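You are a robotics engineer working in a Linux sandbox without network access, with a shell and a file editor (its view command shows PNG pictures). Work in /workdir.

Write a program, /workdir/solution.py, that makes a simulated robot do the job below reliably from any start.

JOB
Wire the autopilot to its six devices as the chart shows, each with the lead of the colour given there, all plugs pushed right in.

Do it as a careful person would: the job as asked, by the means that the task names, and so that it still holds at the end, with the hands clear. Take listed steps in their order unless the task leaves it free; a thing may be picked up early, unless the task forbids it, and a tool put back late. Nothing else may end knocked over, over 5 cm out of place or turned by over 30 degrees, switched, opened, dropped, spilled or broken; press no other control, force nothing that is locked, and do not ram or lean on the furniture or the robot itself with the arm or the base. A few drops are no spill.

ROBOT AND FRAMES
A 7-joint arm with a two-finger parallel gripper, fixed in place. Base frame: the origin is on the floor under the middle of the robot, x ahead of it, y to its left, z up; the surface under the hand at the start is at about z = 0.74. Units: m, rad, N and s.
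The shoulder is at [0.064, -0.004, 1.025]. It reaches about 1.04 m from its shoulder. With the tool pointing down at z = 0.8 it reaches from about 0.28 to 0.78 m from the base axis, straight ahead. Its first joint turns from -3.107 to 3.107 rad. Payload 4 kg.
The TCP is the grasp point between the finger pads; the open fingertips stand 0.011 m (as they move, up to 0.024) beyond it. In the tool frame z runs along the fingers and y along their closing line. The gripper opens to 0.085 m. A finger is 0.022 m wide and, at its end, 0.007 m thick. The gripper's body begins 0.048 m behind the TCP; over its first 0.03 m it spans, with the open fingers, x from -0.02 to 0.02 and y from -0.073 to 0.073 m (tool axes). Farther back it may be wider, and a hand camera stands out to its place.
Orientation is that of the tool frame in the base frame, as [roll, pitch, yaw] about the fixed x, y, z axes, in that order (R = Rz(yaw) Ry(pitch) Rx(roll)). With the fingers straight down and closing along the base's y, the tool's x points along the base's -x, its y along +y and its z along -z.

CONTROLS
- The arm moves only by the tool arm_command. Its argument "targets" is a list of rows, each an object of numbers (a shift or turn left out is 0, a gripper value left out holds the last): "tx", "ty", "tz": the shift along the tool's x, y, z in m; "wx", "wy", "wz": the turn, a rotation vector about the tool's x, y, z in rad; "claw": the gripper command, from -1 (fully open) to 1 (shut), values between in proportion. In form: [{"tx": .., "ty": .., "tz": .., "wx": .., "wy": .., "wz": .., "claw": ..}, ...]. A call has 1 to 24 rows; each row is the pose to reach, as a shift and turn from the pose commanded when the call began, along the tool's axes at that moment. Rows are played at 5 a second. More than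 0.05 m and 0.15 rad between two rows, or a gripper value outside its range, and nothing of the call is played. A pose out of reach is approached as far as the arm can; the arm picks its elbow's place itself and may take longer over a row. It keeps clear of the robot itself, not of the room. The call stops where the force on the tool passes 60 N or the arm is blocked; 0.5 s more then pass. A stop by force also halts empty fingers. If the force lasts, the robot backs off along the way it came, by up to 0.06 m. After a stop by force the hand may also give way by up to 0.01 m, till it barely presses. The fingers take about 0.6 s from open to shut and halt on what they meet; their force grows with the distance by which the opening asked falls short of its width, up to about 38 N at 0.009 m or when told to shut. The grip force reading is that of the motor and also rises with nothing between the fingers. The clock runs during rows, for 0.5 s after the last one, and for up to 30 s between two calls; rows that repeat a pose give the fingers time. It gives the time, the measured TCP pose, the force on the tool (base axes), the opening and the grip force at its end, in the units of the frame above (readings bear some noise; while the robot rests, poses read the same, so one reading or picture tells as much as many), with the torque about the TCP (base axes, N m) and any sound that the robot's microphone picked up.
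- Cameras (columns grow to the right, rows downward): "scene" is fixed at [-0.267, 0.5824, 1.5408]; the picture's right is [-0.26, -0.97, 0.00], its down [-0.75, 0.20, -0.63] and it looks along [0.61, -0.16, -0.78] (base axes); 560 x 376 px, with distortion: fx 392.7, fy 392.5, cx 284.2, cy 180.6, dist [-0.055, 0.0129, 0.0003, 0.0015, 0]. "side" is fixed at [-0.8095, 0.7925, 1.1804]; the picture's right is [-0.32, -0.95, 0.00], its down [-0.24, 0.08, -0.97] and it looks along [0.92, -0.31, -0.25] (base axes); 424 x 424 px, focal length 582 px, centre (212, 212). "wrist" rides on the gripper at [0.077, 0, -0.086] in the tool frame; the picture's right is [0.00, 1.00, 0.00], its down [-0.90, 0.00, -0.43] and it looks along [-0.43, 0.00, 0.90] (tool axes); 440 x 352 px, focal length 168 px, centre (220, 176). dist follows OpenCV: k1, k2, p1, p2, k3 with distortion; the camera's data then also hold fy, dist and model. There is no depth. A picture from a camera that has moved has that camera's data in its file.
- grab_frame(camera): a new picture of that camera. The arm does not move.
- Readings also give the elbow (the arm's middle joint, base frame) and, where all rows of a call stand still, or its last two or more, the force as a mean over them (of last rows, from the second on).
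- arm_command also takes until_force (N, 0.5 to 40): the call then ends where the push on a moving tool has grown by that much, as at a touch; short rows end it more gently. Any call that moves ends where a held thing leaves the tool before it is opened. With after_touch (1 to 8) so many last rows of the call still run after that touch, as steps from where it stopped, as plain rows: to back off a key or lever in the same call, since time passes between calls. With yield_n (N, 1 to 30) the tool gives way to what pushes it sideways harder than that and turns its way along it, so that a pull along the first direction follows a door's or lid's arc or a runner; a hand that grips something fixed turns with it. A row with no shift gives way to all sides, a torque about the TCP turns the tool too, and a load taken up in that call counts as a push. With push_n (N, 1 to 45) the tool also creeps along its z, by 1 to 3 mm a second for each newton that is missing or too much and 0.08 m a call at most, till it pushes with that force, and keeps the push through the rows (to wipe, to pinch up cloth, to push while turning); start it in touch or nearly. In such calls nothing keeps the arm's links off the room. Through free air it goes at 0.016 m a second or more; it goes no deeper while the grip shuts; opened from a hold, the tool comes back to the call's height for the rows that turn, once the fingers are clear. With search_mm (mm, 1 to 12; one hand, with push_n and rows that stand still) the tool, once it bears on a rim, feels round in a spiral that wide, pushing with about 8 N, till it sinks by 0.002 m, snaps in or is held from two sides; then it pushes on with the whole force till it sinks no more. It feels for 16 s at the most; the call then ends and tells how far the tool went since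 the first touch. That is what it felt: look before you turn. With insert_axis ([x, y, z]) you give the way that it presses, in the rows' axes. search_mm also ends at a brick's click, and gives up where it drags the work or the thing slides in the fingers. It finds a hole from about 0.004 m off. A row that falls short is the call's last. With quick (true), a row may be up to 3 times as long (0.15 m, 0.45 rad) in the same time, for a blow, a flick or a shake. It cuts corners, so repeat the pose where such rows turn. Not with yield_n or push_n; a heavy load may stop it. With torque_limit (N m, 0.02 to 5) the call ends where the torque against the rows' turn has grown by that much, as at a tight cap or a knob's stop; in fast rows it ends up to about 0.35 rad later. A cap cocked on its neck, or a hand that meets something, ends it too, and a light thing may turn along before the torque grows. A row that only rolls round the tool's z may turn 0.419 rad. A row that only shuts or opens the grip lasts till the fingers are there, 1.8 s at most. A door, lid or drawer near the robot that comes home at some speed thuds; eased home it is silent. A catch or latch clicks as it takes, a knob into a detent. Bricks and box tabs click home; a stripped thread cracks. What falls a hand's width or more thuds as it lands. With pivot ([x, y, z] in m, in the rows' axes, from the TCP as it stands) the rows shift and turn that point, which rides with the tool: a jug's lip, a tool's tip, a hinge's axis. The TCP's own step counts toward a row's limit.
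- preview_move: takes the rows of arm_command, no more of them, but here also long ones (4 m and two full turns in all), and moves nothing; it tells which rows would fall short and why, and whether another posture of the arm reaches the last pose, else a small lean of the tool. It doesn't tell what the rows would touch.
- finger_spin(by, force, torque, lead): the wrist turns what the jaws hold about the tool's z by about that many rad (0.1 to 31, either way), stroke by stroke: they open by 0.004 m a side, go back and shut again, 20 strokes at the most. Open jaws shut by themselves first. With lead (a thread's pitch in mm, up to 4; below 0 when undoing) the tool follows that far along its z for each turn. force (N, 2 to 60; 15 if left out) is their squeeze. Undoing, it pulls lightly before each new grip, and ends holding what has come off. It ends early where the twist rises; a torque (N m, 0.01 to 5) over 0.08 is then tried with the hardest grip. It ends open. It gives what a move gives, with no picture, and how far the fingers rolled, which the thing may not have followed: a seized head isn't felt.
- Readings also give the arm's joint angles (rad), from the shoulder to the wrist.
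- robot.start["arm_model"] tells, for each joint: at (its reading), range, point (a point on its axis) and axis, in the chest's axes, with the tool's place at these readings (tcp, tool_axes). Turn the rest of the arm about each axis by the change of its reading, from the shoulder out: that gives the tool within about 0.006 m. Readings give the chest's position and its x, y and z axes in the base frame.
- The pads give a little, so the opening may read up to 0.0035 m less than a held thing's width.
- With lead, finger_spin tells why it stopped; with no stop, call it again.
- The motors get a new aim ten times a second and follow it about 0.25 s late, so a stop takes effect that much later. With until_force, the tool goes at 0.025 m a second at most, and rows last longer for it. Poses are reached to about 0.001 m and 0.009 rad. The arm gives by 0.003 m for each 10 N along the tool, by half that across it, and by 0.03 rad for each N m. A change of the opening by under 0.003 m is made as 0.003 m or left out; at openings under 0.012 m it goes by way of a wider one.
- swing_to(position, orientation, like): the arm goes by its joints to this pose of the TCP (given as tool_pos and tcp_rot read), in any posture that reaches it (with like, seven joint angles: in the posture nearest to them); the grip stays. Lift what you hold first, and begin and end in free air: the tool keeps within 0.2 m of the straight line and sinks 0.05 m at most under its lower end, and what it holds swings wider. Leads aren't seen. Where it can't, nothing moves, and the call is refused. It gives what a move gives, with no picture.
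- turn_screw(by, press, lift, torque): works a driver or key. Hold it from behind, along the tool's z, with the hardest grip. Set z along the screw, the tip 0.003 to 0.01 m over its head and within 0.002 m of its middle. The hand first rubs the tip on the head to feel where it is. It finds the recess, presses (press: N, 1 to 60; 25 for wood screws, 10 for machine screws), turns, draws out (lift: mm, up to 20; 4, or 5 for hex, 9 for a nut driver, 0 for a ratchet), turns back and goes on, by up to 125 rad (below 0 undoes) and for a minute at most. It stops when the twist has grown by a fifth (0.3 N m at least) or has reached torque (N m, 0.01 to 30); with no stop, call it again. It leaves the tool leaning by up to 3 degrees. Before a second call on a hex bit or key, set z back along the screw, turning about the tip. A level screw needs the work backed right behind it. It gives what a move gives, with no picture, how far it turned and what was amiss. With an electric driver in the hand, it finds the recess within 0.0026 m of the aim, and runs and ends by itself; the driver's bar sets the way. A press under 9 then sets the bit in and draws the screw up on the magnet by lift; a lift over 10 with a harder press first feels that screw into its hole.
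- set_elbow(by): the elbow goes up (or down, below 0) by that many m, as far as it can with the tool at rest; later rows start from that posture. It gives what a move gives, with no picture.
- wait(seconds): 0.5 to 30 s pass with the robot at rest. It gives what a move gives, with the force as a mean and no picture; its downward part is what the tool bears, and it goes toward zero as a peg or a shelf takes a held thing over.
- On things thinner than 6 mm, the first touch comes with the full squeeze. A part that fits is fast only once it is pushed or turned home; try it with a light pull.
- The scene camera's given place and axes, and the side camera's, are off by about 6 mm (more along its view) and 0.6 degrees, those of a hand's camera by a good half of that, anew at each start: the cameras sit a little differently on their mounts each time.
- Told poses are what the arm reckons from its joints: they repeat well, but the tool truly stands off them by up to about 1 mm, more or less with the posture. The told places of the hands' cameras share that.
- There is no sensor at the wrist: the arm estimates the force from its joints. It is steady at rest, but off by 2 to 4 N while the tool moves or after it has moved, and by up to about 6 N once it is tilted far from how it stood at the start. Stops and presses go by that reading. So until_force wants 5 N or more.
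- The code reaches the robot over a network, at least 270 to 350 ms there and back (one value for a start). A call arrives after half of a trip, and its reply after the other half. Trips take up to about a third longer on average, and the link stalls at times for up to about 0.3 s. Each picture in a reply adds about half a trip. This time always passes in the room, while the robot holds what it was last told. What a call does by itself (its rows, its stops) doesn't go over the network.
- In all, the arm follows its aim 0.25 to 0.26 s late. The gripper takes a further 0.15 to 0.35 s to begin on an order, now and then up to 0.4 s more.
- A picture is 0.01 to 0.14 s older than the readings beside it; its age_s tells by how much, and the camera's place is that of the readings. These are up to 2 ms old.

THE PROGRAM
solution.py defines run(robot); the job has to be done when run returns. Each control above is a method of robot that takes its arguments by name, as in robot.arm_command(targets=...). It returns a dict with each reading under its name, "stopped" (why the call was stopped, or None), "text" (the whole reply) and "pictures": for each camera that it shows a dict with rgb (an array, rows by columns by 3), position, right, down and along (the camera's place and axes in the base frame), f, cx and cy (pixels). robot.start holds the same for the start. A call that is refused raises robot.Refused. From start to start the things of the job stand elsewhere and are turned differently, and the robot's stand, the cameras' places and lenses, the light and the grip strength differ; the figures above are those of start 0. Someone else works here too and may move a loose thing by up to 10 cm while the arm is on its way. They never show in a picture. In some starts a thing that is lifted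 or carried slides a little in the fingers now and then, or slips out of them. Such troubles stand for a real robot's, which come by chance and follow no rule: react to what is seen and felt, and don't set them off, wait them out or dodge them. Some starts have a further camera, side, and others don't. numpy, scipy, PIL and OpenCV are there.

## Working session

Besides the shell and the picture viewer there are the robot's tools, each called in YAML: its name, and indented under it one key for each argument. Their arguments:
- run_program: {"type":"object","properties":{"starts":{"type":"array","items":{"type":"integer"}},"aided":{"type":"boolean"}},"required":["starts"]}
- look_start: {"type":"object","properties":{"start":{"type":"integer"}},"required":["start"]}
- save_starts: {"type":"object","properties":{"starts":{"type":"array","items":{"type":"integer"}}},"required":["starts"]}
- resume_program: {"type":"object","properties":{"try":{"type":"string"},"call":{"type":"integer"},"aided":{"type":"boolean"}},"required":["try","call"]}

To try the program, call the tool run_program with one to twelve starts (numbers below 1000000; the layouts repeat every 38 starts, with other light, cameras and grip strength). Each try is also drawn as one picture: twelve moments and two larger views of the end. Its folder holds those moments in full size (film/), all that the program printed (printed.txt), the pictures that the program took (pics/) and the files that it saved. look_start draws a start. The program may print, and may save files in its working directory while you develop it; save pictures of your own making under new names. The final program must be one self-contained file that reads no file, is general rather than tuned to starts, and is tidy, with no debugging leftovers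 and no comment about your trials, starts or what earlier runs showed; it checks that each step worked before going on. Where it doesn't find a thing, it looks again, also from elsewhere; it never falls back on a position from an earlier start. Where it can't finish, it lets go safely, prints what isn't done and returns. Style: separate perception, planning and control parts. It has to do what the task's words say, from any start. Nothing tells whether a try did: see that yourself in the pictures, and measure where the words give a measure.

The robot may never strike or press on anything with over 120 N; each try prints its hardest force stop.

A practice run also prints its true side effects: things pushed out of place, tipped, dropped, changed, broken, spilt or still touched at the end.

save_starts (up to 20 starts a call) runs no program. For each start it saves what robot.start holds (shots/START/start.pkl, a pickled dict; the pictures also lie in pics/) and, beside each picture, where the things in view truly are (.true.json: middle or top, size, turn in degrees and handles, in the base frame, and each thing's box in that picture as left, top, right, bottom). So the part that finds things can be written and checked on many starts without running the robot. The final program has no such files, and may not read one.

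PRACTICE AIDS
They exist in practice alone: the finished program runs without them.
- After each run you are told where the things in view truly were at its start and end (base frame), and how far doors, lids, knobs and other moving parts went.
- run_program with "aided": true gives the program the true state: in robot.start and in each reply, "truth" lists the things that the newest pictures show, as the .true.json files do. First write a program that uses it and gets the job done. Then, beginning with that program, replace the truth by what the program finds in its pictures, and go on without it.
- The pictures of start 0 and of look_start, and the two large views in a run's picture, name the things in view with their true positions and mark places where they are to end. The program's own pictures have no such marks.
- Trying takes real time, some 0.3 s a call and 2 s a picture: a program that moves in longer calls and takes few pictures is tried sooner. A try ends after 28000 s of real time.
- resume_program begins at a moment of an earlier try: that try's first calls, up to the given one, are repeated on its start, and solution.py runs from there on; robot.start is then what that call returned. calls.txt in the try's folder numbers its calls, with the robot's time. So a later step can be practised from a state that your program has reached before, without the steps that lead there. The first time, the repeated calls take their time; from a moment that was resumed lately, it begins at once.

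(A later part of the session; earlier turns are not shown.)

```bash
cd /workdir; python3 lg.py 019_start4 all; python3 lg.py 019_start9 all 0 1500;  python3 lg.py 019_start31 all
```

```text
019_start4 ..B.a...B...a.rgBBBB 1527s Not done: no more leads can be found. Still without a plug: RECEIVER, port C.
   63s blueA L(-130,-210 < c0.5) #5 -160,-68,6 h0.3 f0.0 OK
   163s blueB #9 -150,-195,6 h-1.3 f0.0 b1.0 ! doubt port A 0.0 0.83 OK
   230s yellowA L(-180,-210 > c0.4) #14 37,-21,6 h-0.6 true(-0,-1,-0 T0 y-2) f102.0 #15 71,-47,6 h-0.6 true(-0,-1,-0 T0 y-2) f0.7 gap17.1 lag [  97.16    0.18 -147.97   -0.95 STOP:None [  97.2     0.18 -147.78   -0.95    0.9     2.29] [ 1.7 lag [ 31.49  -2.62   8.52  45.21 -16 STOP:None [ 31.56  -2.53   8.61  45.21 -16.99 302.28] [ 1.7   0.4 HELD -75,-210,362 F-0,-2,-0 put back  thud ! doubt port A 0.0 0.84
   329s orangeA L(0,-170 > c0.0) #19 14,-117,6 h-0.4 f0.0 ! doubt port A 0.0 0.82 OK
   429s orangeB #24 -30,-211,11 h1.7 p-6 true(2,1,-1 T-8 y10) f14.2 b1.0 body-16 1.8 gap13.3 to -30,-150 h1.2 F HELD -50,-141,30 F2,-0,3 ! doubt port A 0.0 0.83
   486s orangeB #28 -36,-147,6 h1.2 f0.0 ! doubt port A 0.0 0.84 OK
   550s greenA L(-60,-170 > c0.0) #33 278,-69,6 h0.5 f0.0 ! doubt port A 0.0 0.83 OK
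   664s greenB #38 -59,-147,6 h1.6 true(1,0,-0 T0 y180) f0.7 ! doubt port A 0.0 0.84 OK
   725s redA L(50,-180 > c0.0) #43 13,-201,6 h-1.1 f0.0 gap12.8 lag [  2.32   0.45  25.8   11.72   2 STOP:None [  2.33   0.45  25.9   11.72   2.67 115.89] [ 1.92  0.5 HELD 7,-203,232 F-0,1,-2 lag [  2.34   0.01  26.15  12.12   1 STOP:None [  2.35  -0.09  26.25  12.12   1.46 120.08] [ 1.92  0.5 HELD 7,-203,231 F-0,0,-1 put back  thud lag [-0.01 -0.14 17.06 -0.14  1.34 - STOP:None [-0.   -0.14 17.16 -0.14  1.34 -2.77] [ 1.93  0.59  1.2 HELD 6,-204,235 F-0,1,-1 ! doubt port A 0.0 0.84
   783s redA L(50,-180 > c0.0) #47 44,-181,6 h-1.1 f0.0 ! doubt port A 0.0 0.84 OK
   884s redB #52 64,-155,6 h1.6 f0.9 b0.5 ! doubt port A 0.0 0.83 OK
   946s whiteA L(20,-210 < c0.0) #57 -205,-86,6 h0.0 f0.0 ! doubt port A 0.0 0.82 OK
   1054s whiteB #62 11,-191,7 h-1.6 true(1,-1,1 T-1 y178) f3.9 body0 0.6 gap12.8 to 51,-190 h-1.2 ! doubt port A 0.0 0.82
   1106s whiteB #66 52,-190,8 h-1.4 p-7 true(-1,-0,-1 T-3 y-180) f0.0 ! doubt port A 0.0 0.81 OK
   1170s yellowA L(-40,-210 < c0.0) #71 -88,-185,6 h-0.5 true(-1,-2,2 T0 y20) f6.0 b1.0 #72 -184,-177,6 h0.2 true(-1,1,-0 T0 y-0) f8.1 b1.0 cord25 2.2 gap2.9 ! doubt port A 0.0 0.81
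   1266s yellowA L(-10,-180 < c0.0) #75 -73,-195,12 h-1.6 true(-2,-0,-1 T0 y-178) f2.5 gap12.8 ! doubt port A 0.0 0.81
   1306s yellowA L(-10,-180 < c0.0) #79 -72,-199,6 h-1.6 true(-1,-3,5 T0 y-176) f3.2 #80 -302,-226,6 h1.2 true(-0,2,-0 T0 y0) f0.0 gap16.8 lag [   4.42   -1.68   23.98   -5.8  STOP:None [   4.52   -1.62   24.27   -7.8    13.71 -118.39] [ 1.7 HELD -295,-228,340 F-1,-1,-1 lag [   4.46   -1.43   22.93   -3.94 STOP:None [   4.66   -1.86   23.26   -8.57   18.32 -102.62] [ 1.7 HELD -295,-229,341 F0,1,-1 put back  thud posture [ 1.7   0.51  0.19  0.93  3. ! doubt port A 0.0 0.82
   1385s yellowA L(-10,-180 < c0.0) #84 -286,-224,7 h-0.7 true(-2,-0,0 T-5 y1) f0.8 b1.0 gap17.1 lag [ 1.75 -1.02 13.63  4.87  1.56 3 STOP:None [ 1.6  -0.96 13.45  4.87  1.56 36.75] [ 1.99  0.68  0.7 HELD -290,-229,280 F-1,1,-1 lag [ 4.39 -1.85 33.92 27.7  15.45 9 STOP:None [ 4.39 -1.85 33.92 27.7  15.45 96.41] [ 1.79  0.62  0.3 HELD -290,-228,295 F-1,1,-0 put back  thud lag [-0.25  0.27 28.94  1.37  1.97 - STOP:None [-0.25  0.27 28.94  0.38  3.97 -6.15] [ 1.79  0.62  0.3 HELD -290,-228,295 F-1,1,-0 posture [ 1.79  0.62  0.3   1.04  3. ! doubt port A 0.0 0.82
   1456s yellowA L(-10,-180 < c0.0) #88 -323,-195,6 h-0.7 true(-1,-0,-0 T0 y-0) f0.0 gap16.8 lag [ 3.83 -2.92 17.49 24.12  3.34 5 STOP:None [ 3.98 -2.95 17.55 24.12  3.34 55.06] [ 1.96  0.67  0.7 HELD -327,-199,382 F-0,0,-1 lag [ 3.75 -3.04 15.04 21.13  9.52 4 STOP:None [ 3.73 -2.99 15.26 21.57  9.2  42.29] [ 1.95  0.66  0.7 HELD -327,-200,384 F-1,0,-1 put back  thud ! doubt port A 0.0 0.81
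   1527s yellowA L(-10,-180 < c0.0) lag [ 44.1  -64.46 -21.11   4.15 229 STOP:None [ 43.73 -64.68 -22.04   2.82 228.     3.36] [ 1.91  0.9 #92 -354,-192,6 h-0.8 true(-0,-3,5 T15 y-5) f0.7 gap17.1 lag [ 5.58 -4.53 19.35 34.18 -3.54 5 STOP:None [ 5.57 -4.34 19.5  34.18 -3.54 54.53] [ 2.    0.68  0.7 HELD -361,-198,380 F-1,0,-0 lag [ 3.6  -2.55 12.2  28.03  6.76 4 STOP:None [ 3.63 -2.6  12.07 28.03  6.76 45.61] [ 1.98  0.68  0.7 HELD -361,-199,388 F-1,1,-1 put back  thud, thud, thud lag [-0.62 -0.12  4.09 -4.58 -2.11 - STOP:None [-0.42  0.02  4.38 -3.33 -3.28 -3.62] [ 1.99  0.68  0.7 HELD -358,-206,389 F1,1,-1 ! doubt port A 0.0 0.81
019_start9 BBBBBBr..gr..BB.x.BBBRRBBx 2116s ny attempts failed. Still without a plug: RECEIVER, BUZZER, RADIO, port B, port C, port D.
   54s yellowA L(-40,-210 < c0.0) #4 29,-72,6 h0.2 true(0,-0,-1 T0 y-0) f0.0 gap16.8 lag [ -0.8   -8.09   0.12  13.98  -0 STOP:None [ -0.94  -8.01   0.64  16.07  -0.79 102.95] [ 1.9   0.6 HELD 11,-161,437 F0,2,1 put back
   150s greenA L(-60,-200 > c0.0) #7 281,-56,6 h0.0 true(0,2,-1 T0 y-0) f0.0 gap16.8 lag [-13.74  -2.65   1.82  -6.36  -0 STOP:None [-13.92  -2.79   1.74  -8.29   1.37 -70.2 ] [ 1.89  0.6 HELD 66,-185,439 F-2,1,-0 put back
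   268s greenA L(-60,-200 > c0.0) #10 295,-220,6 h-2.6 true(-1,-1,-1 T0 y-180) f0.0 gap16.8 lag [-16.37  -7.56   2.33  -4.93  -0 STOP:None [-16.51  -7.62   2.25  -4.93  -0.73 -92.09] [ 1.98  0.2 HELD 73,-204,439 F0,-1,1 lag [ 18.8   21.04  -2.76  11.01   1 STOP:None [ 18.91  21.25  -2.67  11.01   1.2  146.65] [ 1.97  0.2 HELD 105,-205,439 F-1,1,-1 put back  thud
   355s greenA L(-50,-210 > c0.0) #13 118,-166,6 h-1.4 true(-1,0,-0 T2 y-2) f0.7 gap17.3 lag [  5.05   0.2   33.1   24.79 -12 STOP:None [  4.96   0.    33.22  26.79 -12.63 179.86] [ 1.93  0.7 HELD 110,-168,260 F-2,1,-2 lag [  4.8    1.34  32.09  26.25 -12 STOP:None [  4.84   1.24  32.29  28.67 -13.41 187.04] [ 1.93  0.7 HELD 109,-167,261 F-2,-0,-1 put back  thud lag [ 0.54 -0.57 27.21 -2.66  4.66 - STOP:None [ 0.42 -0.55 27.13 -0.66  4.66 -5.83] [ 1.93  0.71  1.6 HELD 109,-169,261 F-1,1,-1
   416s greenA L(-50,-210 > c0.0) #16 104,-166,8 h-1.6 p-6 true(-1,0,-2 T-5 y179) f0.7 gap16.8 lag [  2.78  -0.15  26.28  16.32  -1 STOP:None [  2.78  -0.05  26.38  16.32  -1.55 168.35] [ 1.91  0.6 HELD 96,-166,304 F-3,2,-1 lag [  2.81   0.21  20.59  18.32  -2 STOP:None [  3.07  -0.16  20.77  16.32  -2.49 131.67] [ 1.91  0.7 HELD 95,-167,309 F-1,2,-0 put back  thud lag [-0.31 -0.   13.26  0.89  1.09   STOP:None [-0.31  0.1  13.16  0.89  1.09  3.7 ] [ 1.91  0.7   1.7 HELD 94,-167,311 F-1,1,-0
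   479s orangeA L(270,-210 < c0.0) #19 -71,-47,6 h-0.4 true(-0,1,-1 T0 y-1) f0.0 gap12.7 lag [-7.11 -0.2  27.17  4.42 -5.17 3 STOP:None [-7.16 -0.27 27.38  3.71 -5.19 40.43] [ 1.93  0.59  1.3 HELD -73,-126,374 F-3,1,-0 lag [-6.45  1.64 23.33  1.92  4.45 3 STOP:None [-6.71  1.37 23.66  1.92  4.45 35.44] [ 1.92  0.58  1.3 HELD -75,-127,377 F-3,2,-0 put back  thud
   545s orangeA L(270,-210 < c0.0) #22 -87,-121,7 h-1.0 p-4 true(-1,-1,1 T-2 y178) f19.0 b1.0 #23 -122,-67,6 h0.2 s0.58 true(0,2,-1 T0 y165) f24.4 b1.0 follow cord190 4.4 gap1.9
   660s blueA L(-130,-210 < c0.4) #26 -209,-46,6 h0.4 f0.0 OK
   761s blueB lag [-17.75 -22.31   1.85   2.1   -3 STOP:None [-17.91 -22.74   1.67   2.1   -3.     5.03] [ 1.72  0.5 #30 -136,-208,6 h-1.4 f0.7 OK
   826s yellowA L(-210,-210 > c0.0) #34 54,-70,10 h-0.1 true(-0,1,-3 T0 y155) f2.5 gap13.2
   860s yellowA L(-210,-210 > c0.0) #37 54,-70,10 h-0.2 true(-0,1,-1 T0 y158) f4.5 #38 60,-233,6 h-2.5 true(-0,-2,-0 T2 y178) f21.6 b1.0 body-8 0.6 gap13.2 F
   962s redA L(290,-160 < c0.0) #41 140,-133,6 h0.0 f0.0 OK
   1061s redB #45 272,-159,6 h-1.2 f0.0 OK
   1120s yellowA L(20,-120 < c0.7) lag [-3.75  4.05 -0.31  1.6  -1.     STOP:None [-4.14  4.05  0.04  3.6  -1.    0.05] [ 1.98  0.68  0.6 #49 -195,-185,6 h2.0 true(1,-1,-1 T0 y-1) f3.7 #50 103,-199,10 h-2.5 p-15 s0.54 true(-1,1,-2 T-14 y3) f18.2 b1.0 firm 3.7 gap17.3 STOP:stopped in row 2: the arm was blocked (arm near the robot's  HELD -188,-182,380 F-3,-0,2 STOP:stopped in row 1: the arm was blocked (arm near the robot's  HELD -188,-182,366 F-3,0,1 put back  thud
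   1193s whiteA L(-170,-210 > c0.0) #53 -288,-66,6 h-0.6 true(-0,1,-1 T0 y-0) f8.1 b1.0 lag [ 3.45 -6.79 -2.33 -3.99 42.99   STOP:None [ 3.4  -6.72 -2.54 -3.99 42.99  2.72] [ 1.9   1.18  0.5 #54 -322,-42,6 h-0.6 true(-0,1,-1 T0 y0) f0.0 gap12.7 lag [-4.89 -6.62 36.39 23.34  7.6  7 STOP:None [-5.18 -6.73 36.66 25.59  7.5  79.43] [ 1.92  0.65  0.7 HELD -326,-135,401 F-3,1,-1 lag [-2.2  -2.99 18.92 18.77  2.5  4 STOP:None [-2.16 -3.04 18.79 18.77  2.5  46.89] [ 1.97  0.66  0.9 HELD -327,-143,418 F-2,0,-0 put back  thud, thud, thud
   1283s orangeA L(290,-210 < c0.0) #58 211,-210,7 h-1.8 f1.2 lag [-7.38  0.36  0.61 -0.4  -3.     STOP:None [-7.56  0.29  0.93 -0.59 -0.    0.05] [ 1.98  0.68  0.7 lag [-32.04 217.34   3.88  -0.39  -0 STOP:None [-32.03 217.34   3.98   0.6    1.     0.05] [ 1.98  0.6 lag [ -7.09 436.39   0.76   0.7    0 STOP:None [ -7.16 436.46   0.77  -0.5    1.    -0.94] [ 1.98  0.6 OK
   1397s orangeB lag [-10.59 384.19 -88.93  -0.5    1 STOP:None [-10.59 384.19 -88.93  -0.5    1.    -0.94] [ 1.98  0.6 lag [-85.23 484.2  -81.55  -0.5    1 STOP:None [-85.23 484.2  -81.55  -0.5    1.    -0.94] [ 1.98  0.6 lag [-10.61 584.2  -89.04  -0.5    1 STOP:None [-10.61 584.2  -89.04  -0.5    1.    -0.94] [ 1.98  0.6 #63 280,-201,6 h-1.0 s0.00 true(-1,-1,2 T-18 y-8) f100.0 firm 100.0
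   1425s orangeB #66 278,-200,9 h-1.1 p-13 f2.0 b1.0 lag [-12.24  -0.59   0.52  -5.28  -3 STOP:None [-12.54  -0.66   1.05  -3.29  -1.01   3.03] [ 1.92  0.6 lag [-37.47 219.78   3.51  -3.29  -1 STOP:None [-37.53 219.85   3.61  -3.29  -1.01   3.03] [ 1.92  0.6 lag [-12.59 439.78   1.01  -3.29  -1 STOP:None [-12.58 439.78   1.11  -3.29  -1.01   3.03] [ 1.92  0.6 OK
   1497s yellowA L(-210,-210 > c0.0) #71 -97,-198,7 h1.1 true(1,0,-0 T-5 y-2) f6.0 b1.0 lag [-24.22 -32.78   2.2    6.8   -1 STOP:None [-24.16 -32.42   2.09   3.4   -1.    -1.94] [ 1.72  0.3 lag [ 36.78 -95.77  -4.19   5.4   -1 STOP:None [ 36.76 -96.05  -4.39   3.4   -1.    -1.94] [ 1.69  0.4 #72 -93,-266,11 h0.1 true(-0,2,-2 T-2 y1) f8.5 b1.0 firm 6.0 gap17.3 lag [  -6.94  -13.37    1.88  -28.71 STOP:None [  -6.85  -13.34    1.77  -28.71   -3.2  -282.2 ] [ 1.7 HELD -97,-202,436 F-3,1,-0 put back
019_start31 ....ggII..rC..r.I... 1831s attempts 20
   51s orangeA L(-20,-170 > c0.0) #4 -16,-94,6 h-0.6 f0.0 OK
   149s orangeB #8 -13,-174,6 h1.2 f0.0 OK
   210s blueA L(-110,-210 < c0.0) #12 -113,-47,6 h-0.2 f0.0 OK
   310s blueB #16 -112,-188,6 h-1.6 true(0,-1,-1 T0 y-180) f1.1 OK
   372s yellowA L(-40,-210 < c0.0) #20 54,-57,7 h0.7 p-2 true(-0,-1,-0 T-6 y-1) f8.2 b1.0 #21 88,-34,6 h0.7 true(-1,-1,-1 T0 y-0) f24.0 b1.0 cord105 3.2 gap1.2
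   413s yellowA L(-40,-210 < c0.0) #23 53,-56,6 h0.7 true(-0,-2,-0 T-6 y-1) f8.7 b1.0 #24 88,-34,6 h0.7 true(-1,-1,-1 T0 y0) f23.7 b1.0 cord105 5.2 gap1.2
   455s yellowA L(-40,-210 < c0.0) #26 53,-56,6 h0.7 true(-0,-2,-0 T-6 y-0) f2.9 gap16.8 before true(-1,-2,0 T-5 y0) | 5.0/4 6.3/11 8.7/28 9.1/30 9.2/30 | 5.3/3 7.0/10 8.2/29 8.1/29 8.2/29 | 4.3/6 4.4/14 4.6/29 4.9/29 5.0/29 | 4.6/3 4.6/11 8.4/25 8.7/29 8.7/29 | 5.7/2 7.3/9 9.3/28 9.6/29 9.8/29 | 5.2/5 5.2/14 5.2/28 5.4/27 5.4/27
   631s yellowA L(10,-170 < c0.0) #30 -156,-80,10 h-0.6 p-18 true(-1,-2,-1 T-30 y7) f0.0 gap17.2 before true(-1,-2,-0 T-12 y0) | 4.2/6 4.3/14 4.5/32 4.8/33 5.5/32 | 5.4/2 7.7/9 7.8/29 7.9/31 10.5/30 | 5.8/4 5.7/12 6.0/32 6.0/32 6.1/33 | 5.6/2 6.0/10 5.9/29 6.5/29 6.5/29 | 5.7/1 8.2/6 11.0/23 13.8/30 14.0/31 | 6.5/3 7.1/11 7.2/30 7.3/30 7.4/30
   808s greenA L(-80,-170 > c0.0) #34 261,-89,6 h0.1 f0.0 OK
   916s greenB #38 -72,-167,8 h1.4 p-9 f0.0 OK
   973s redA L(220,-210 < c0.0) #42 74,-52,6 h0.3 f24.8 b1.0 #43 208,-38,6 h-0.4 f22.9 b1.0 follow cord160 4.0 gap2.7
   1071s redA L(250,-180 < c0.0) #46 136,-229,6 h-1.6 f0.9 gap13.3 lag [  13.98   11.57  -33.85  -74.68 STOP:None [  14.09   11.6   -33.77  -74.68   -7.31 -310.07] [ 3.0 HELD 40,-114,147 F-1,-0,0 carried False gap12.9 lag [   2.74    0.03  -13.26 -103.92 STOP:None [   2.72    0.13  -13.25 -103.92   -9.93 -389.69] [ 3.0 HELD 42,-113,144 F-1,-1,0 lag [-13.01  -0.54 -76.53 -15.18 -10 STOP:None [-13.3   -0.72 -76.78 -15.18 -10.4    4.94] [ 3.05 -0.4 posture [ 3.01 -0.28  2.86  2.09  3.
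   1177s redA L(290,-160 < c0.0) #49 49,-93,6 h0.5 f8.8 b1.0 #50 20,-74,6 h0.7 f1.2 OK
   1288s redB #54 266,-173,6 h-1.9 f0.0 OK
   1347s whiteA L(60,-210 < c0.2) #58 -253,-23,6 h0.2 true(-1,0,-1 T0 y1) f10.3 b0.5 #59 -294,-30,6 h0.2 true(-1,1,-1 T0 y1) f21.9 cord40 2.4 gap2.0
   1451s whiteA L(-210,-180 > c0.0) #61 16,-228,6 h-1.5 true(1,0,-1 T0 y178) f0.7 b0.2 OK
   1554s whiteB #65 -206,-161,13 h1.1 p-15 true(0,1,-4 T-11 y13) f2.5 gap13.7 before true(-1,2,-4 T9 y-37) | 1.8/9 2.0/17 4.1/29 5.0/30 5.7/29 | 3.6/4 3.5/13 5.0/27 5.5/29 6.0/28 | 5.8/3 6.6/8 6.8/27 8.7/28 9.7/28 | 6.6/2 10.7/3 10.6/22 12.4/29 17.5/27 | 6.0/2 11.2/1 18.0/9 17.9/22 18.3/28 | 5.8/2 10.6/2 18.3/11 18.3/23 18.1/30 F
   1680s whiteB #69 -146,-66,7 h-0.6 f0.0 OK
   1734s yellowA L(-40,-210 < c0.0) #73 -145,-185,11 h-0.0 p-24 f0.0 OK
   1831s yellowB #77 -42,-212,6 h-1.3 f0.7 OK
```

```bash
cd /workdir && for r in 4 9 31; do ls -l --time-style=full-iso runs/019_start$r/d001* runs/019_start$r/log.txt | awk '{print $7}' | cut -c1-8 | tr '\n' ' '; echo; done; grep -h "^  stop" runs/019_start4/log.txt | cut -c1-200 | head -8; grep -h "blocked" runs/019_start9/log.txt | cut -c1-400 | head -2; grep -h "^  stop" runs/019_start31/log.txt | cut -c1-200 | head -4; grep -h "swung\|chart \|refused\|  over" runs/019_start9/log.txt | head -14; ls runs/019_start9/film; ls shots/4/pics shots/9/pics | grep png
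```

```text
20:55:15 21:53:50 
20:55:15 22:20:20 
20:55:15 22:13:16 
  stop None [-57.7    0.4   31.25  -1.08  -0.8    0.07] [ 1.89  1.27  2.51  1.72  1.71 -2.04  0.74]
  stop None [  97.2     0.18 -147.78   -0.95    0.9     2.29] [ 1.7   0.48  0.62  1.14  3.06 -1.67 -1.93]
  stop None [ 31.56  -2.53   8.61  45.21 -16.99 302.28] [ 1.7   0.48  0.62  1.14  3.06 -1.67 -1.92]
  stop stopped in row 1: the force on the tool changed by as much as was asked; the commanded pose now lies on the row's line, as far along as the tool got [-7.62 -0.56 -0.81  3.07 -1.4  -1.57] [ 1.41
  stop None [  2.33   0.45  25.9   11.72   2.67 115.89] [ 1.92  0.59  1.24  1.69  2.62 -1.22 -0.7 ]
  stop None [  2.35  -0.09  26.25  12.12   1.46 120.08] [ 1.92  0.59  1.24  1.69  2.62 -1.22 -0.71]
  stop None [-0.   -0.14 17.16 -0.14  1.34 -2.77] [ 1.93  0.59  1.25  1.68  2.62 -1.23 -0.74]
  stop None [   4.52   -1.62   24.27   -7.8    13.71 -118.39] [ 1.71  0.53  0.19  1.05  3.05 -1.38 -0.32]
  stop stopped in row 2: the arm was blocked (arm near the robot's body); the commanded pose is now the measured one [   2.37   -0.22   20.43  -17.21    4.14 -158.7 ] [ 1.7   0.41  0.37  1.12  3.01 -1.54 -0.13]
  stop stopped in row 1: the arm was blocked (arm near the robot's body); the commanded pose is now the measured one [   3.41   -0.04   34.68  -29.5    -2.73 -284.55] [ 1.7   0.4   0.38  1.18  2.99 -1.48  0.01]
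  stop None [  14.09   11.6   -33.77  -74.68   -7.31 -310.07] [ 3.06 -0.34  2.92  2.08  3.07 -0.56  0.57]
  stop None [   2.72    0.13  -13.25 -103.92   -9.93 -389.69] [ 3.05 -0.34  2.92  2.08  3.06 -0.55  0.54]
  stop None [-13.3   -0.72 -76.78 -15.18 -10.4    4.94] [ 3.05 -0.43  2.91  2.13  3.08 -0.42  0.58]
  stop stopped in row 2: the force on the tool changed by as much as was asked; the commanded pose now lies on the row's line, as far along as the tool got [ -5.57   0.   -13.11  -0.9    0.91   2.32] 
swung [ 1.73  0.36  0.8   1.4   1.48 -0.24  0.94] [ 1.68  0.34  0.72  1.4   1.5  -0.2   0.95]
swung [ 1.74  0.4   0.96  1.38  1.86 -0.66  0.79] [ 1.7   0.39  0.9   1.37  1.9  -0.64  0.78]
swung [ 1.75  0.43  1.07  1.36  2.12 -0.94  0.68] [ 1.72  0.41  1.02  1.36  2.16 -0.93  0.66]
chart [ 1.49  0.92  1.18  0.7   2.36 -1.27 -0.14]
swung [ 1.9   0.59  1.28  1.32  2.61 -1.19  0.07] [ 1.9   0.59  1.27  1.32  2.61 -1.18  0.07]
  over [ 1.52  0.36  1.32  1.73  2.81 -1.31 -0.92]
  over [ 1.57  0.36  0.26  0.99  2.96 -1.75  1.  ]
  over [ 1.68  0.42  0.39  0.91  3.01 -1.85 -2.14]
  over [ 0.71  0.34  0.46  1.04  2.89 -1.84  2.04]
  over [ 1.    0.25  0.85  1.21  2.88 -1.81  2.14]
refused [ 3.05  0.23  2.    2.03  2.9  -1.17  0.6 ]
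refused [ 3.05  0.23  2.    2.03  2.9  -1.17  0.6 ]
refused [ 3.05  0.23  2.    2.03  2.9  -1.17  0.6 ]
refused [ 3.05  0.23  2.    2.03  2.9  -1.17  0.6 ]
00_0s.png
01_49s.png
02_98s.png
03_204s.png
04_327s.png
05_511s.png
06_704s.png
07_868s.png
08_1077s.png
09_1475s.png
10_1816s.png
11_2133s.png
000_scene.png
000_side.png
000_wrist.png
000_scene.png
000_side.png
000_wrist.png
```

View /workdir/runs/019_start9/film.png

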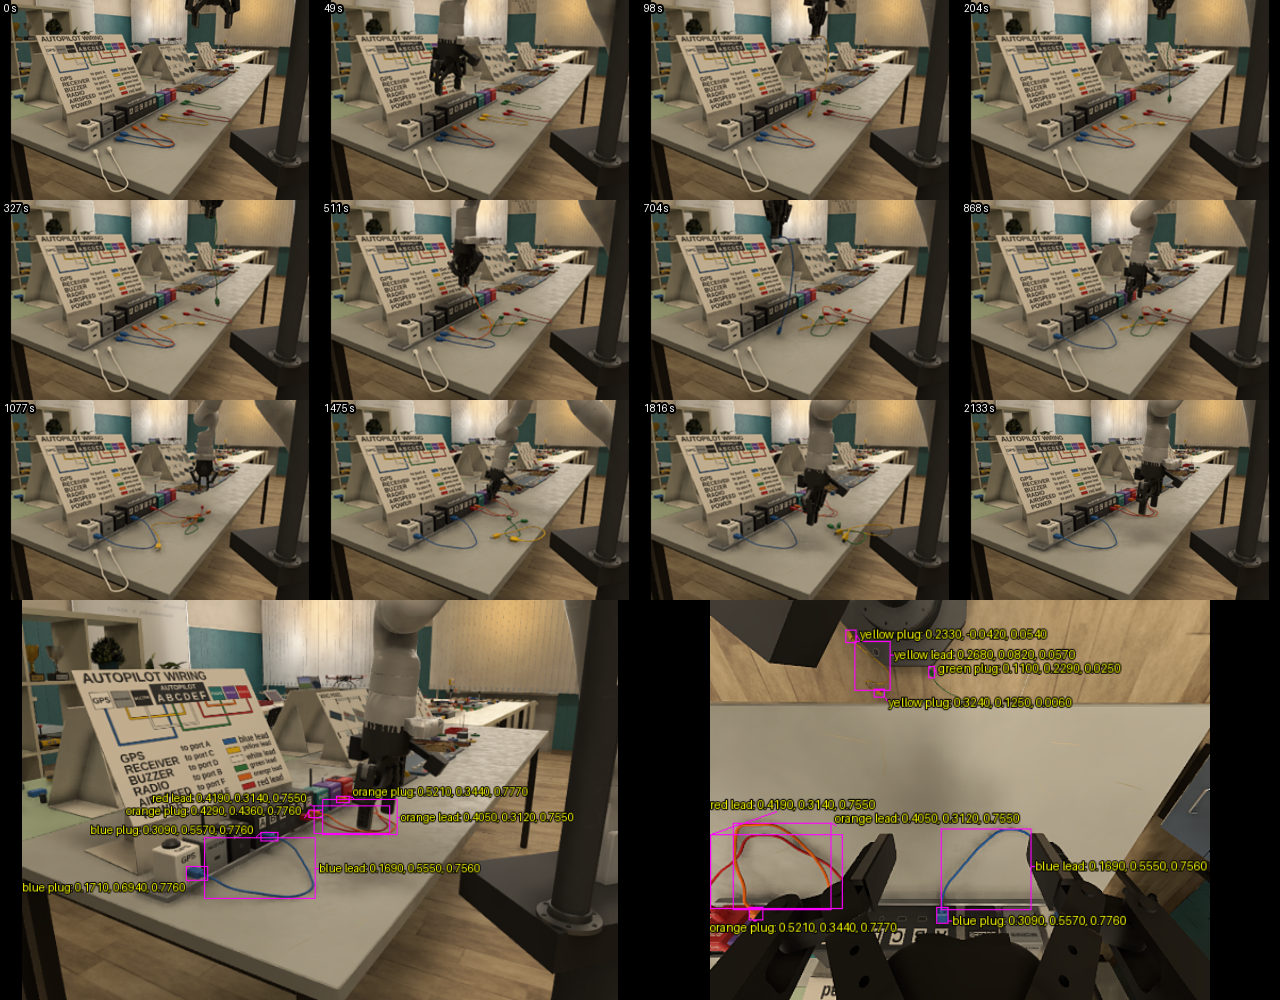

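```bash
cd /workdir; ls; wc -l src/*; cat mk.sh; cat src/a_head.py src/b_geometry.py
```

```text
base.py
cal.pkl
coarse.pkl
data.py
dbg.py
dev.py
e1.py
e2.py
e3.py
e4.py
e5.py
e6.py
ed.py
face.npy
ld.py
lg.py
lg.sh
lib.py
main.tmp
mk.sh
mont.py
pics
runs
shots
solution.py
src
src_v1
src_v2
start0
t1.py
t10.py
t11.py
t2.py
t20.py
t21.py
t22.py
t23.py
t24.py
t25.py
t26.py
t27.py
t28.py
t2b.py
t3.py
t30.py
t31.py
t32.py
t33.py
t34.py
t35.py
t36.py
t37.py
t38.py
t39.py
t4.py
t5.py
t6.py
t7.py
t8.py
t9.py
t_coarse.py
t_kin.py
up.py
v
x1.py
x2.py
x3.py
xp.py
   88 src/a_head.py
  129 src/b_geometry.py
   55 src/c_coarse.py
   84 src/d_fine.py
   62 src/e_chart.py
  284 src/f_leads.py
  286 src/k_plan.py
  156 src/m_arm.py
  528 src/p_job.py
 1672 total
#!/bin/bash
# usage: mk.sh main.py  -> solution.py ; lib.py holds the parts alone
cat src/[a-y]_*.py > lib.py; cat lib.py $1 > solution.py; python3 -c "import solution"
"""Wires the autopilot to its six devices as the chart shows.

The rail frame has its origin on the table under the middle of the autopilot's front:
u runs along the row of boxes from the GPS to POWER, v into their fronts, z up.
Lengths are in metres, angles in radians.
"""
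import copy
import functools
import itertools
from dataclasses import dataclass, replace

import cv2
import numpy as np
from scipy import ndimage
from scipy.optimize import least_squares, linear_sum_assignment, minimize
from scipy.sparse.csgraph import dijkstra
from scipy.spatial import cKDTree
from scipy.spatial.transform import Rotation
from scipy.stats import siegelslopes

MM = 0.001
UP = np.array([0.0, 0.0, 1.0])
TABLE_Z = 0.74

# The hand.
FULL_GAP = 0.0852
FINGER_HALF = 0.011
FINGER_THICK = 0.0078
NARROW_TIP_Z = 0.0243

# The leads.
HUES = {"red": (357, 15), "orange": (25, 13), "yellow": (50, 14), "green": (133, 40), "blue": (216, 28)}
COLOURS = [*HUES, "white"]
BARE, UNSEEN = len(COLOURS), len(COLOURS) + 1
PLUG_LENGTH = 0.025
PLUG_HEIGHT = 0.013
PIN_LENGTH = 0.009
FLAT, ROUND = 0.017, 0.013
CORD_LENGTH = 0.35
CORD_RADIUS = 0.002
CORD_STEP = 0.005
BOOT_END = 0.0225
# A lead that hangs by one plug: the height at which its other pin meets the table,
# and how far behind the hand that plug then comes to lie.
HANGING_LENGTH = 0.376
HANGING_LAG = 0.043


# The boxes on the rail.
@dataclass(frozen=True)
class Box:
    u: float
    paint: str
    width: float = 0.052
    depth: float = 0.056


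@dataclass(frozen=True)
class Socket:
    name: str
    u: float
    plug_width: float


BOXES = [Box(-0.280, "light"), Box(-0.150, "dark"), Box(0.0, "dark", 0.222, 0.066),
         Box(0.150, "teal"), Box(0.215, "purple"), Box(0.280, "red")]
PURPLE_BOX = BOXES[4]
DEVICES = [Socket("GPS", -0.280, FLAT), Socket("RECEIVER", -0.215, FLAT), Socket("BUZZER", -0.150, ROUND),
           Socket("RADIO", 0.150, FLAT), Socket("AIRSPEED", 0.215, ROUND), Socket("POWER", 0.280, ROUND)]
PORTS = [Socket(f"port {letter}", 0.034 * (k - 2.5), FLAT if k < 3 else ROUND) for k, letter in enumerate("ABCDEF")]
SOCKET_Z = 0.036
LABEL_Z = 0.062
LABEL_HALF = (0.0108, 0.0117)
TABLE_AREA = (-0.42, -0.30, 0.42, -0.004)

# The chart on its easel behind the rail: its lean, and about how high its drawing of the rail is.
CHART_LEAN = 0.5
DRAWING_Z = 0.28

# The work: how far round a plug a close look reaches, the most a lead is pulled with (N), and when to give up.
SITE_REACH = 0.1
SEEN_IN_SOCKET = 0.5
PULL_LIMIT = 8
MOST_ATTEMPTS = 70


class Unfinished(Exception):
    """The job cannot be carried on."""


# ---------------------------------------------------------------- geometry

@dataclass
class Pose:
    """A rigid frame: the columns of R are its axes, p is its origin."""
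    R: np.ndarray
    p: np.ndarray

    @classmethod
    def from_vector(cls, shift_and_turn):
        return cls(Rotation.from_rotvec(shift_and_turn[3:]).as_matrix(), np.array(shift_and_turn[:3], float))

    @classmethod
    def level(cls, x, y, z, yaw):
        return cls.from_vector([x, y, z, 0.0, 0.0, yaw])

    def __matmul__(self, other):
        if isinstance(other, Pose):
            return Pose(self.R @ other.R, self.R @ other.p + self.p)
        return np.asarray(other, float) @ self.R.T + self.p

    def inverse(self):
        return Pose(self.R.T, -self.R.T @ self.p)

    def vector(self):
        return np.r_[self.p, Rotation.from_matrix(self.R).as_rotvec()]

    def shifted(self, by):
        return Pose(self.R, self.p + by)


CAMERA_MOUNT = Pose(Rotation.from_euler("xz", [-0.4451, np.pi / 2]).as_matrix(), np.array([0.077, 0.0, -0.0862]))


def ramp(value, zero, one):
    return np.clip((value - zero) / (one - zero), 0.0, 1.0)


def wrapped(angle):
    return (angle + np.pi) % (2 * np.pi) - np.pi


def hue_distance(hue, other):
    return np.abs((hue - other + 180) % 360 - 180)


def grid(*axes):
    return np.stack(np.meshgrid(*axes, indexing="ij"), -1).reshape(-1, len(axes))


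def ahead(heading):
    """The level direction that is turned by `heading` from the rail's v, to the left."""
    return np.array([-np.sin(heading), np.cos(heading), 0.0])


def hand_pose(position, heading=0.0, tilt=0.0):
    """Fingers down and leaning forward by `tilt`, with the hand's camera behind them."""
    z = ahead(heading) * np.sin(tilt) - UP * np.cos(tilt)
    x = -ahead(heading) * np.cos(tilt) - UP * np.sin(tilt)
    return Pose(np.c_[x, np.cross(z, x), z], np.array(position, float))


def placed(points, spots):
    """Points (n, 3) of a level thing at each of the spots (m, 3: x, y, yaw): (m, n, 3)."""
    x, y, yaw = np.asarray(spots, float).T[:, :, None]
    cos, sin = np.cos(yaw), np.sin(yaw)
    a, b, z = points.T
    return np.stack([x + cos * a - sin * b, y + sin * a + cos * b, z + 0 * x], -1)


def tip_depth(gap):
    """How far the fingertips stand beyond the TCP: they swing forward as they close."""
    return np.interp(gap, [0.02, 0.035, 0.06, FULL_GAP], [NARROW_TIP_Z, 0.0235, 0.0195, 0.011])


def hand_girth(height, gap):
    """The half sizes of the hand along the tool's x and y at a height above the fingertips."""
    heights = [0.0, 0.014, 0.022, 0.036, 0.052, 0.07, 0.095, 0.14]
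    x = np.interp(height, heights, [FINGER_HALF, FINGER_HALF, FINGER_HALF, 0.014, 0.015, 0.02, 0.022, 0.04])
    y = np.interp(height, heights, gap / 2 + np.array([FINGER_THICK, FINGER_THICK, 0.014, 0.022, 0.033, 0.044, 0.056, 0.056]))
    return x, np.minimum(y, 0.075)


class View:
    """A picture and the camera that took it; `pose` is the camera's (right, down, along)."""

    def __init__(self, picture):
        self.rgb = np.asarray(picture["rgb"], np.float32) / 255
        left, _, right = np.linalg.svd(np.array([picture[k] for k in ("right", "down", "along")]).T)
        self.pose = Pose(left @ right, np.array(picture["position"], float))
        self.focal = np.array([picture["f"], picture.get("fy", picture["f"])])
        self.centre = np.array([picture["cx"], picture["cy"]]) - 0.5
        self.dist = np.array(picture.get("dist", np.zeros(5)), float)
        self.hidden = np.zeros(self.rgb.shape[:2], bool)

    def leads(self):
        return lead_maps(self)

    def moved_to(self, pose):
        view = copy.copy(self)
        view.pose = pose
        return view

    def project(self, points):
        local = self.pose.inverse() @ points
        flat = local[..., :2] / np.maximum(local[..., 2:], 1e-4)
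        if self.dist.any():
            r2 = np.minimum((flat ** 2).sum(-1, keepdims=True), 1.5)
            flat = flat * (1 + self.dist[0] * r2 + self.dist[1] * r2 ** 2)
        return flat * self.focal + self.centre

    def on_level(self, pixels, z):
        """Where the rays through the pixels meet the level plane at height z."""
        flat = (np.asarray(pixels, float).reshape(-1, 2) - self.centre) / self.focal
        flat = flat / (1 + self.dist[0] * (flat ** 2).sum(-1, keepdims=True))
        rays = np.c_[flat, np.ones(len(flat))] @ self.pose.R.T
        return self.pose.p + rays * (z - self.pose.p[2]) / rays[:, 2:]

    def sample(self, image, points, outside=0.0):
        """The values of an image of the picture's size at the places where the points show."""
        pixels = self.project(points)
        where = [pixels[..., 1], pixels[..., 0]]
        if image.ndim == 2:
            return ndimage.map_coordinates(image, where, order=1, cval=outside)
        return np.stack([ndimage.map_coordinates(image[..., k], where, order=1, cval=outside)
                         for k in range(image.shape[2])], -1)
```

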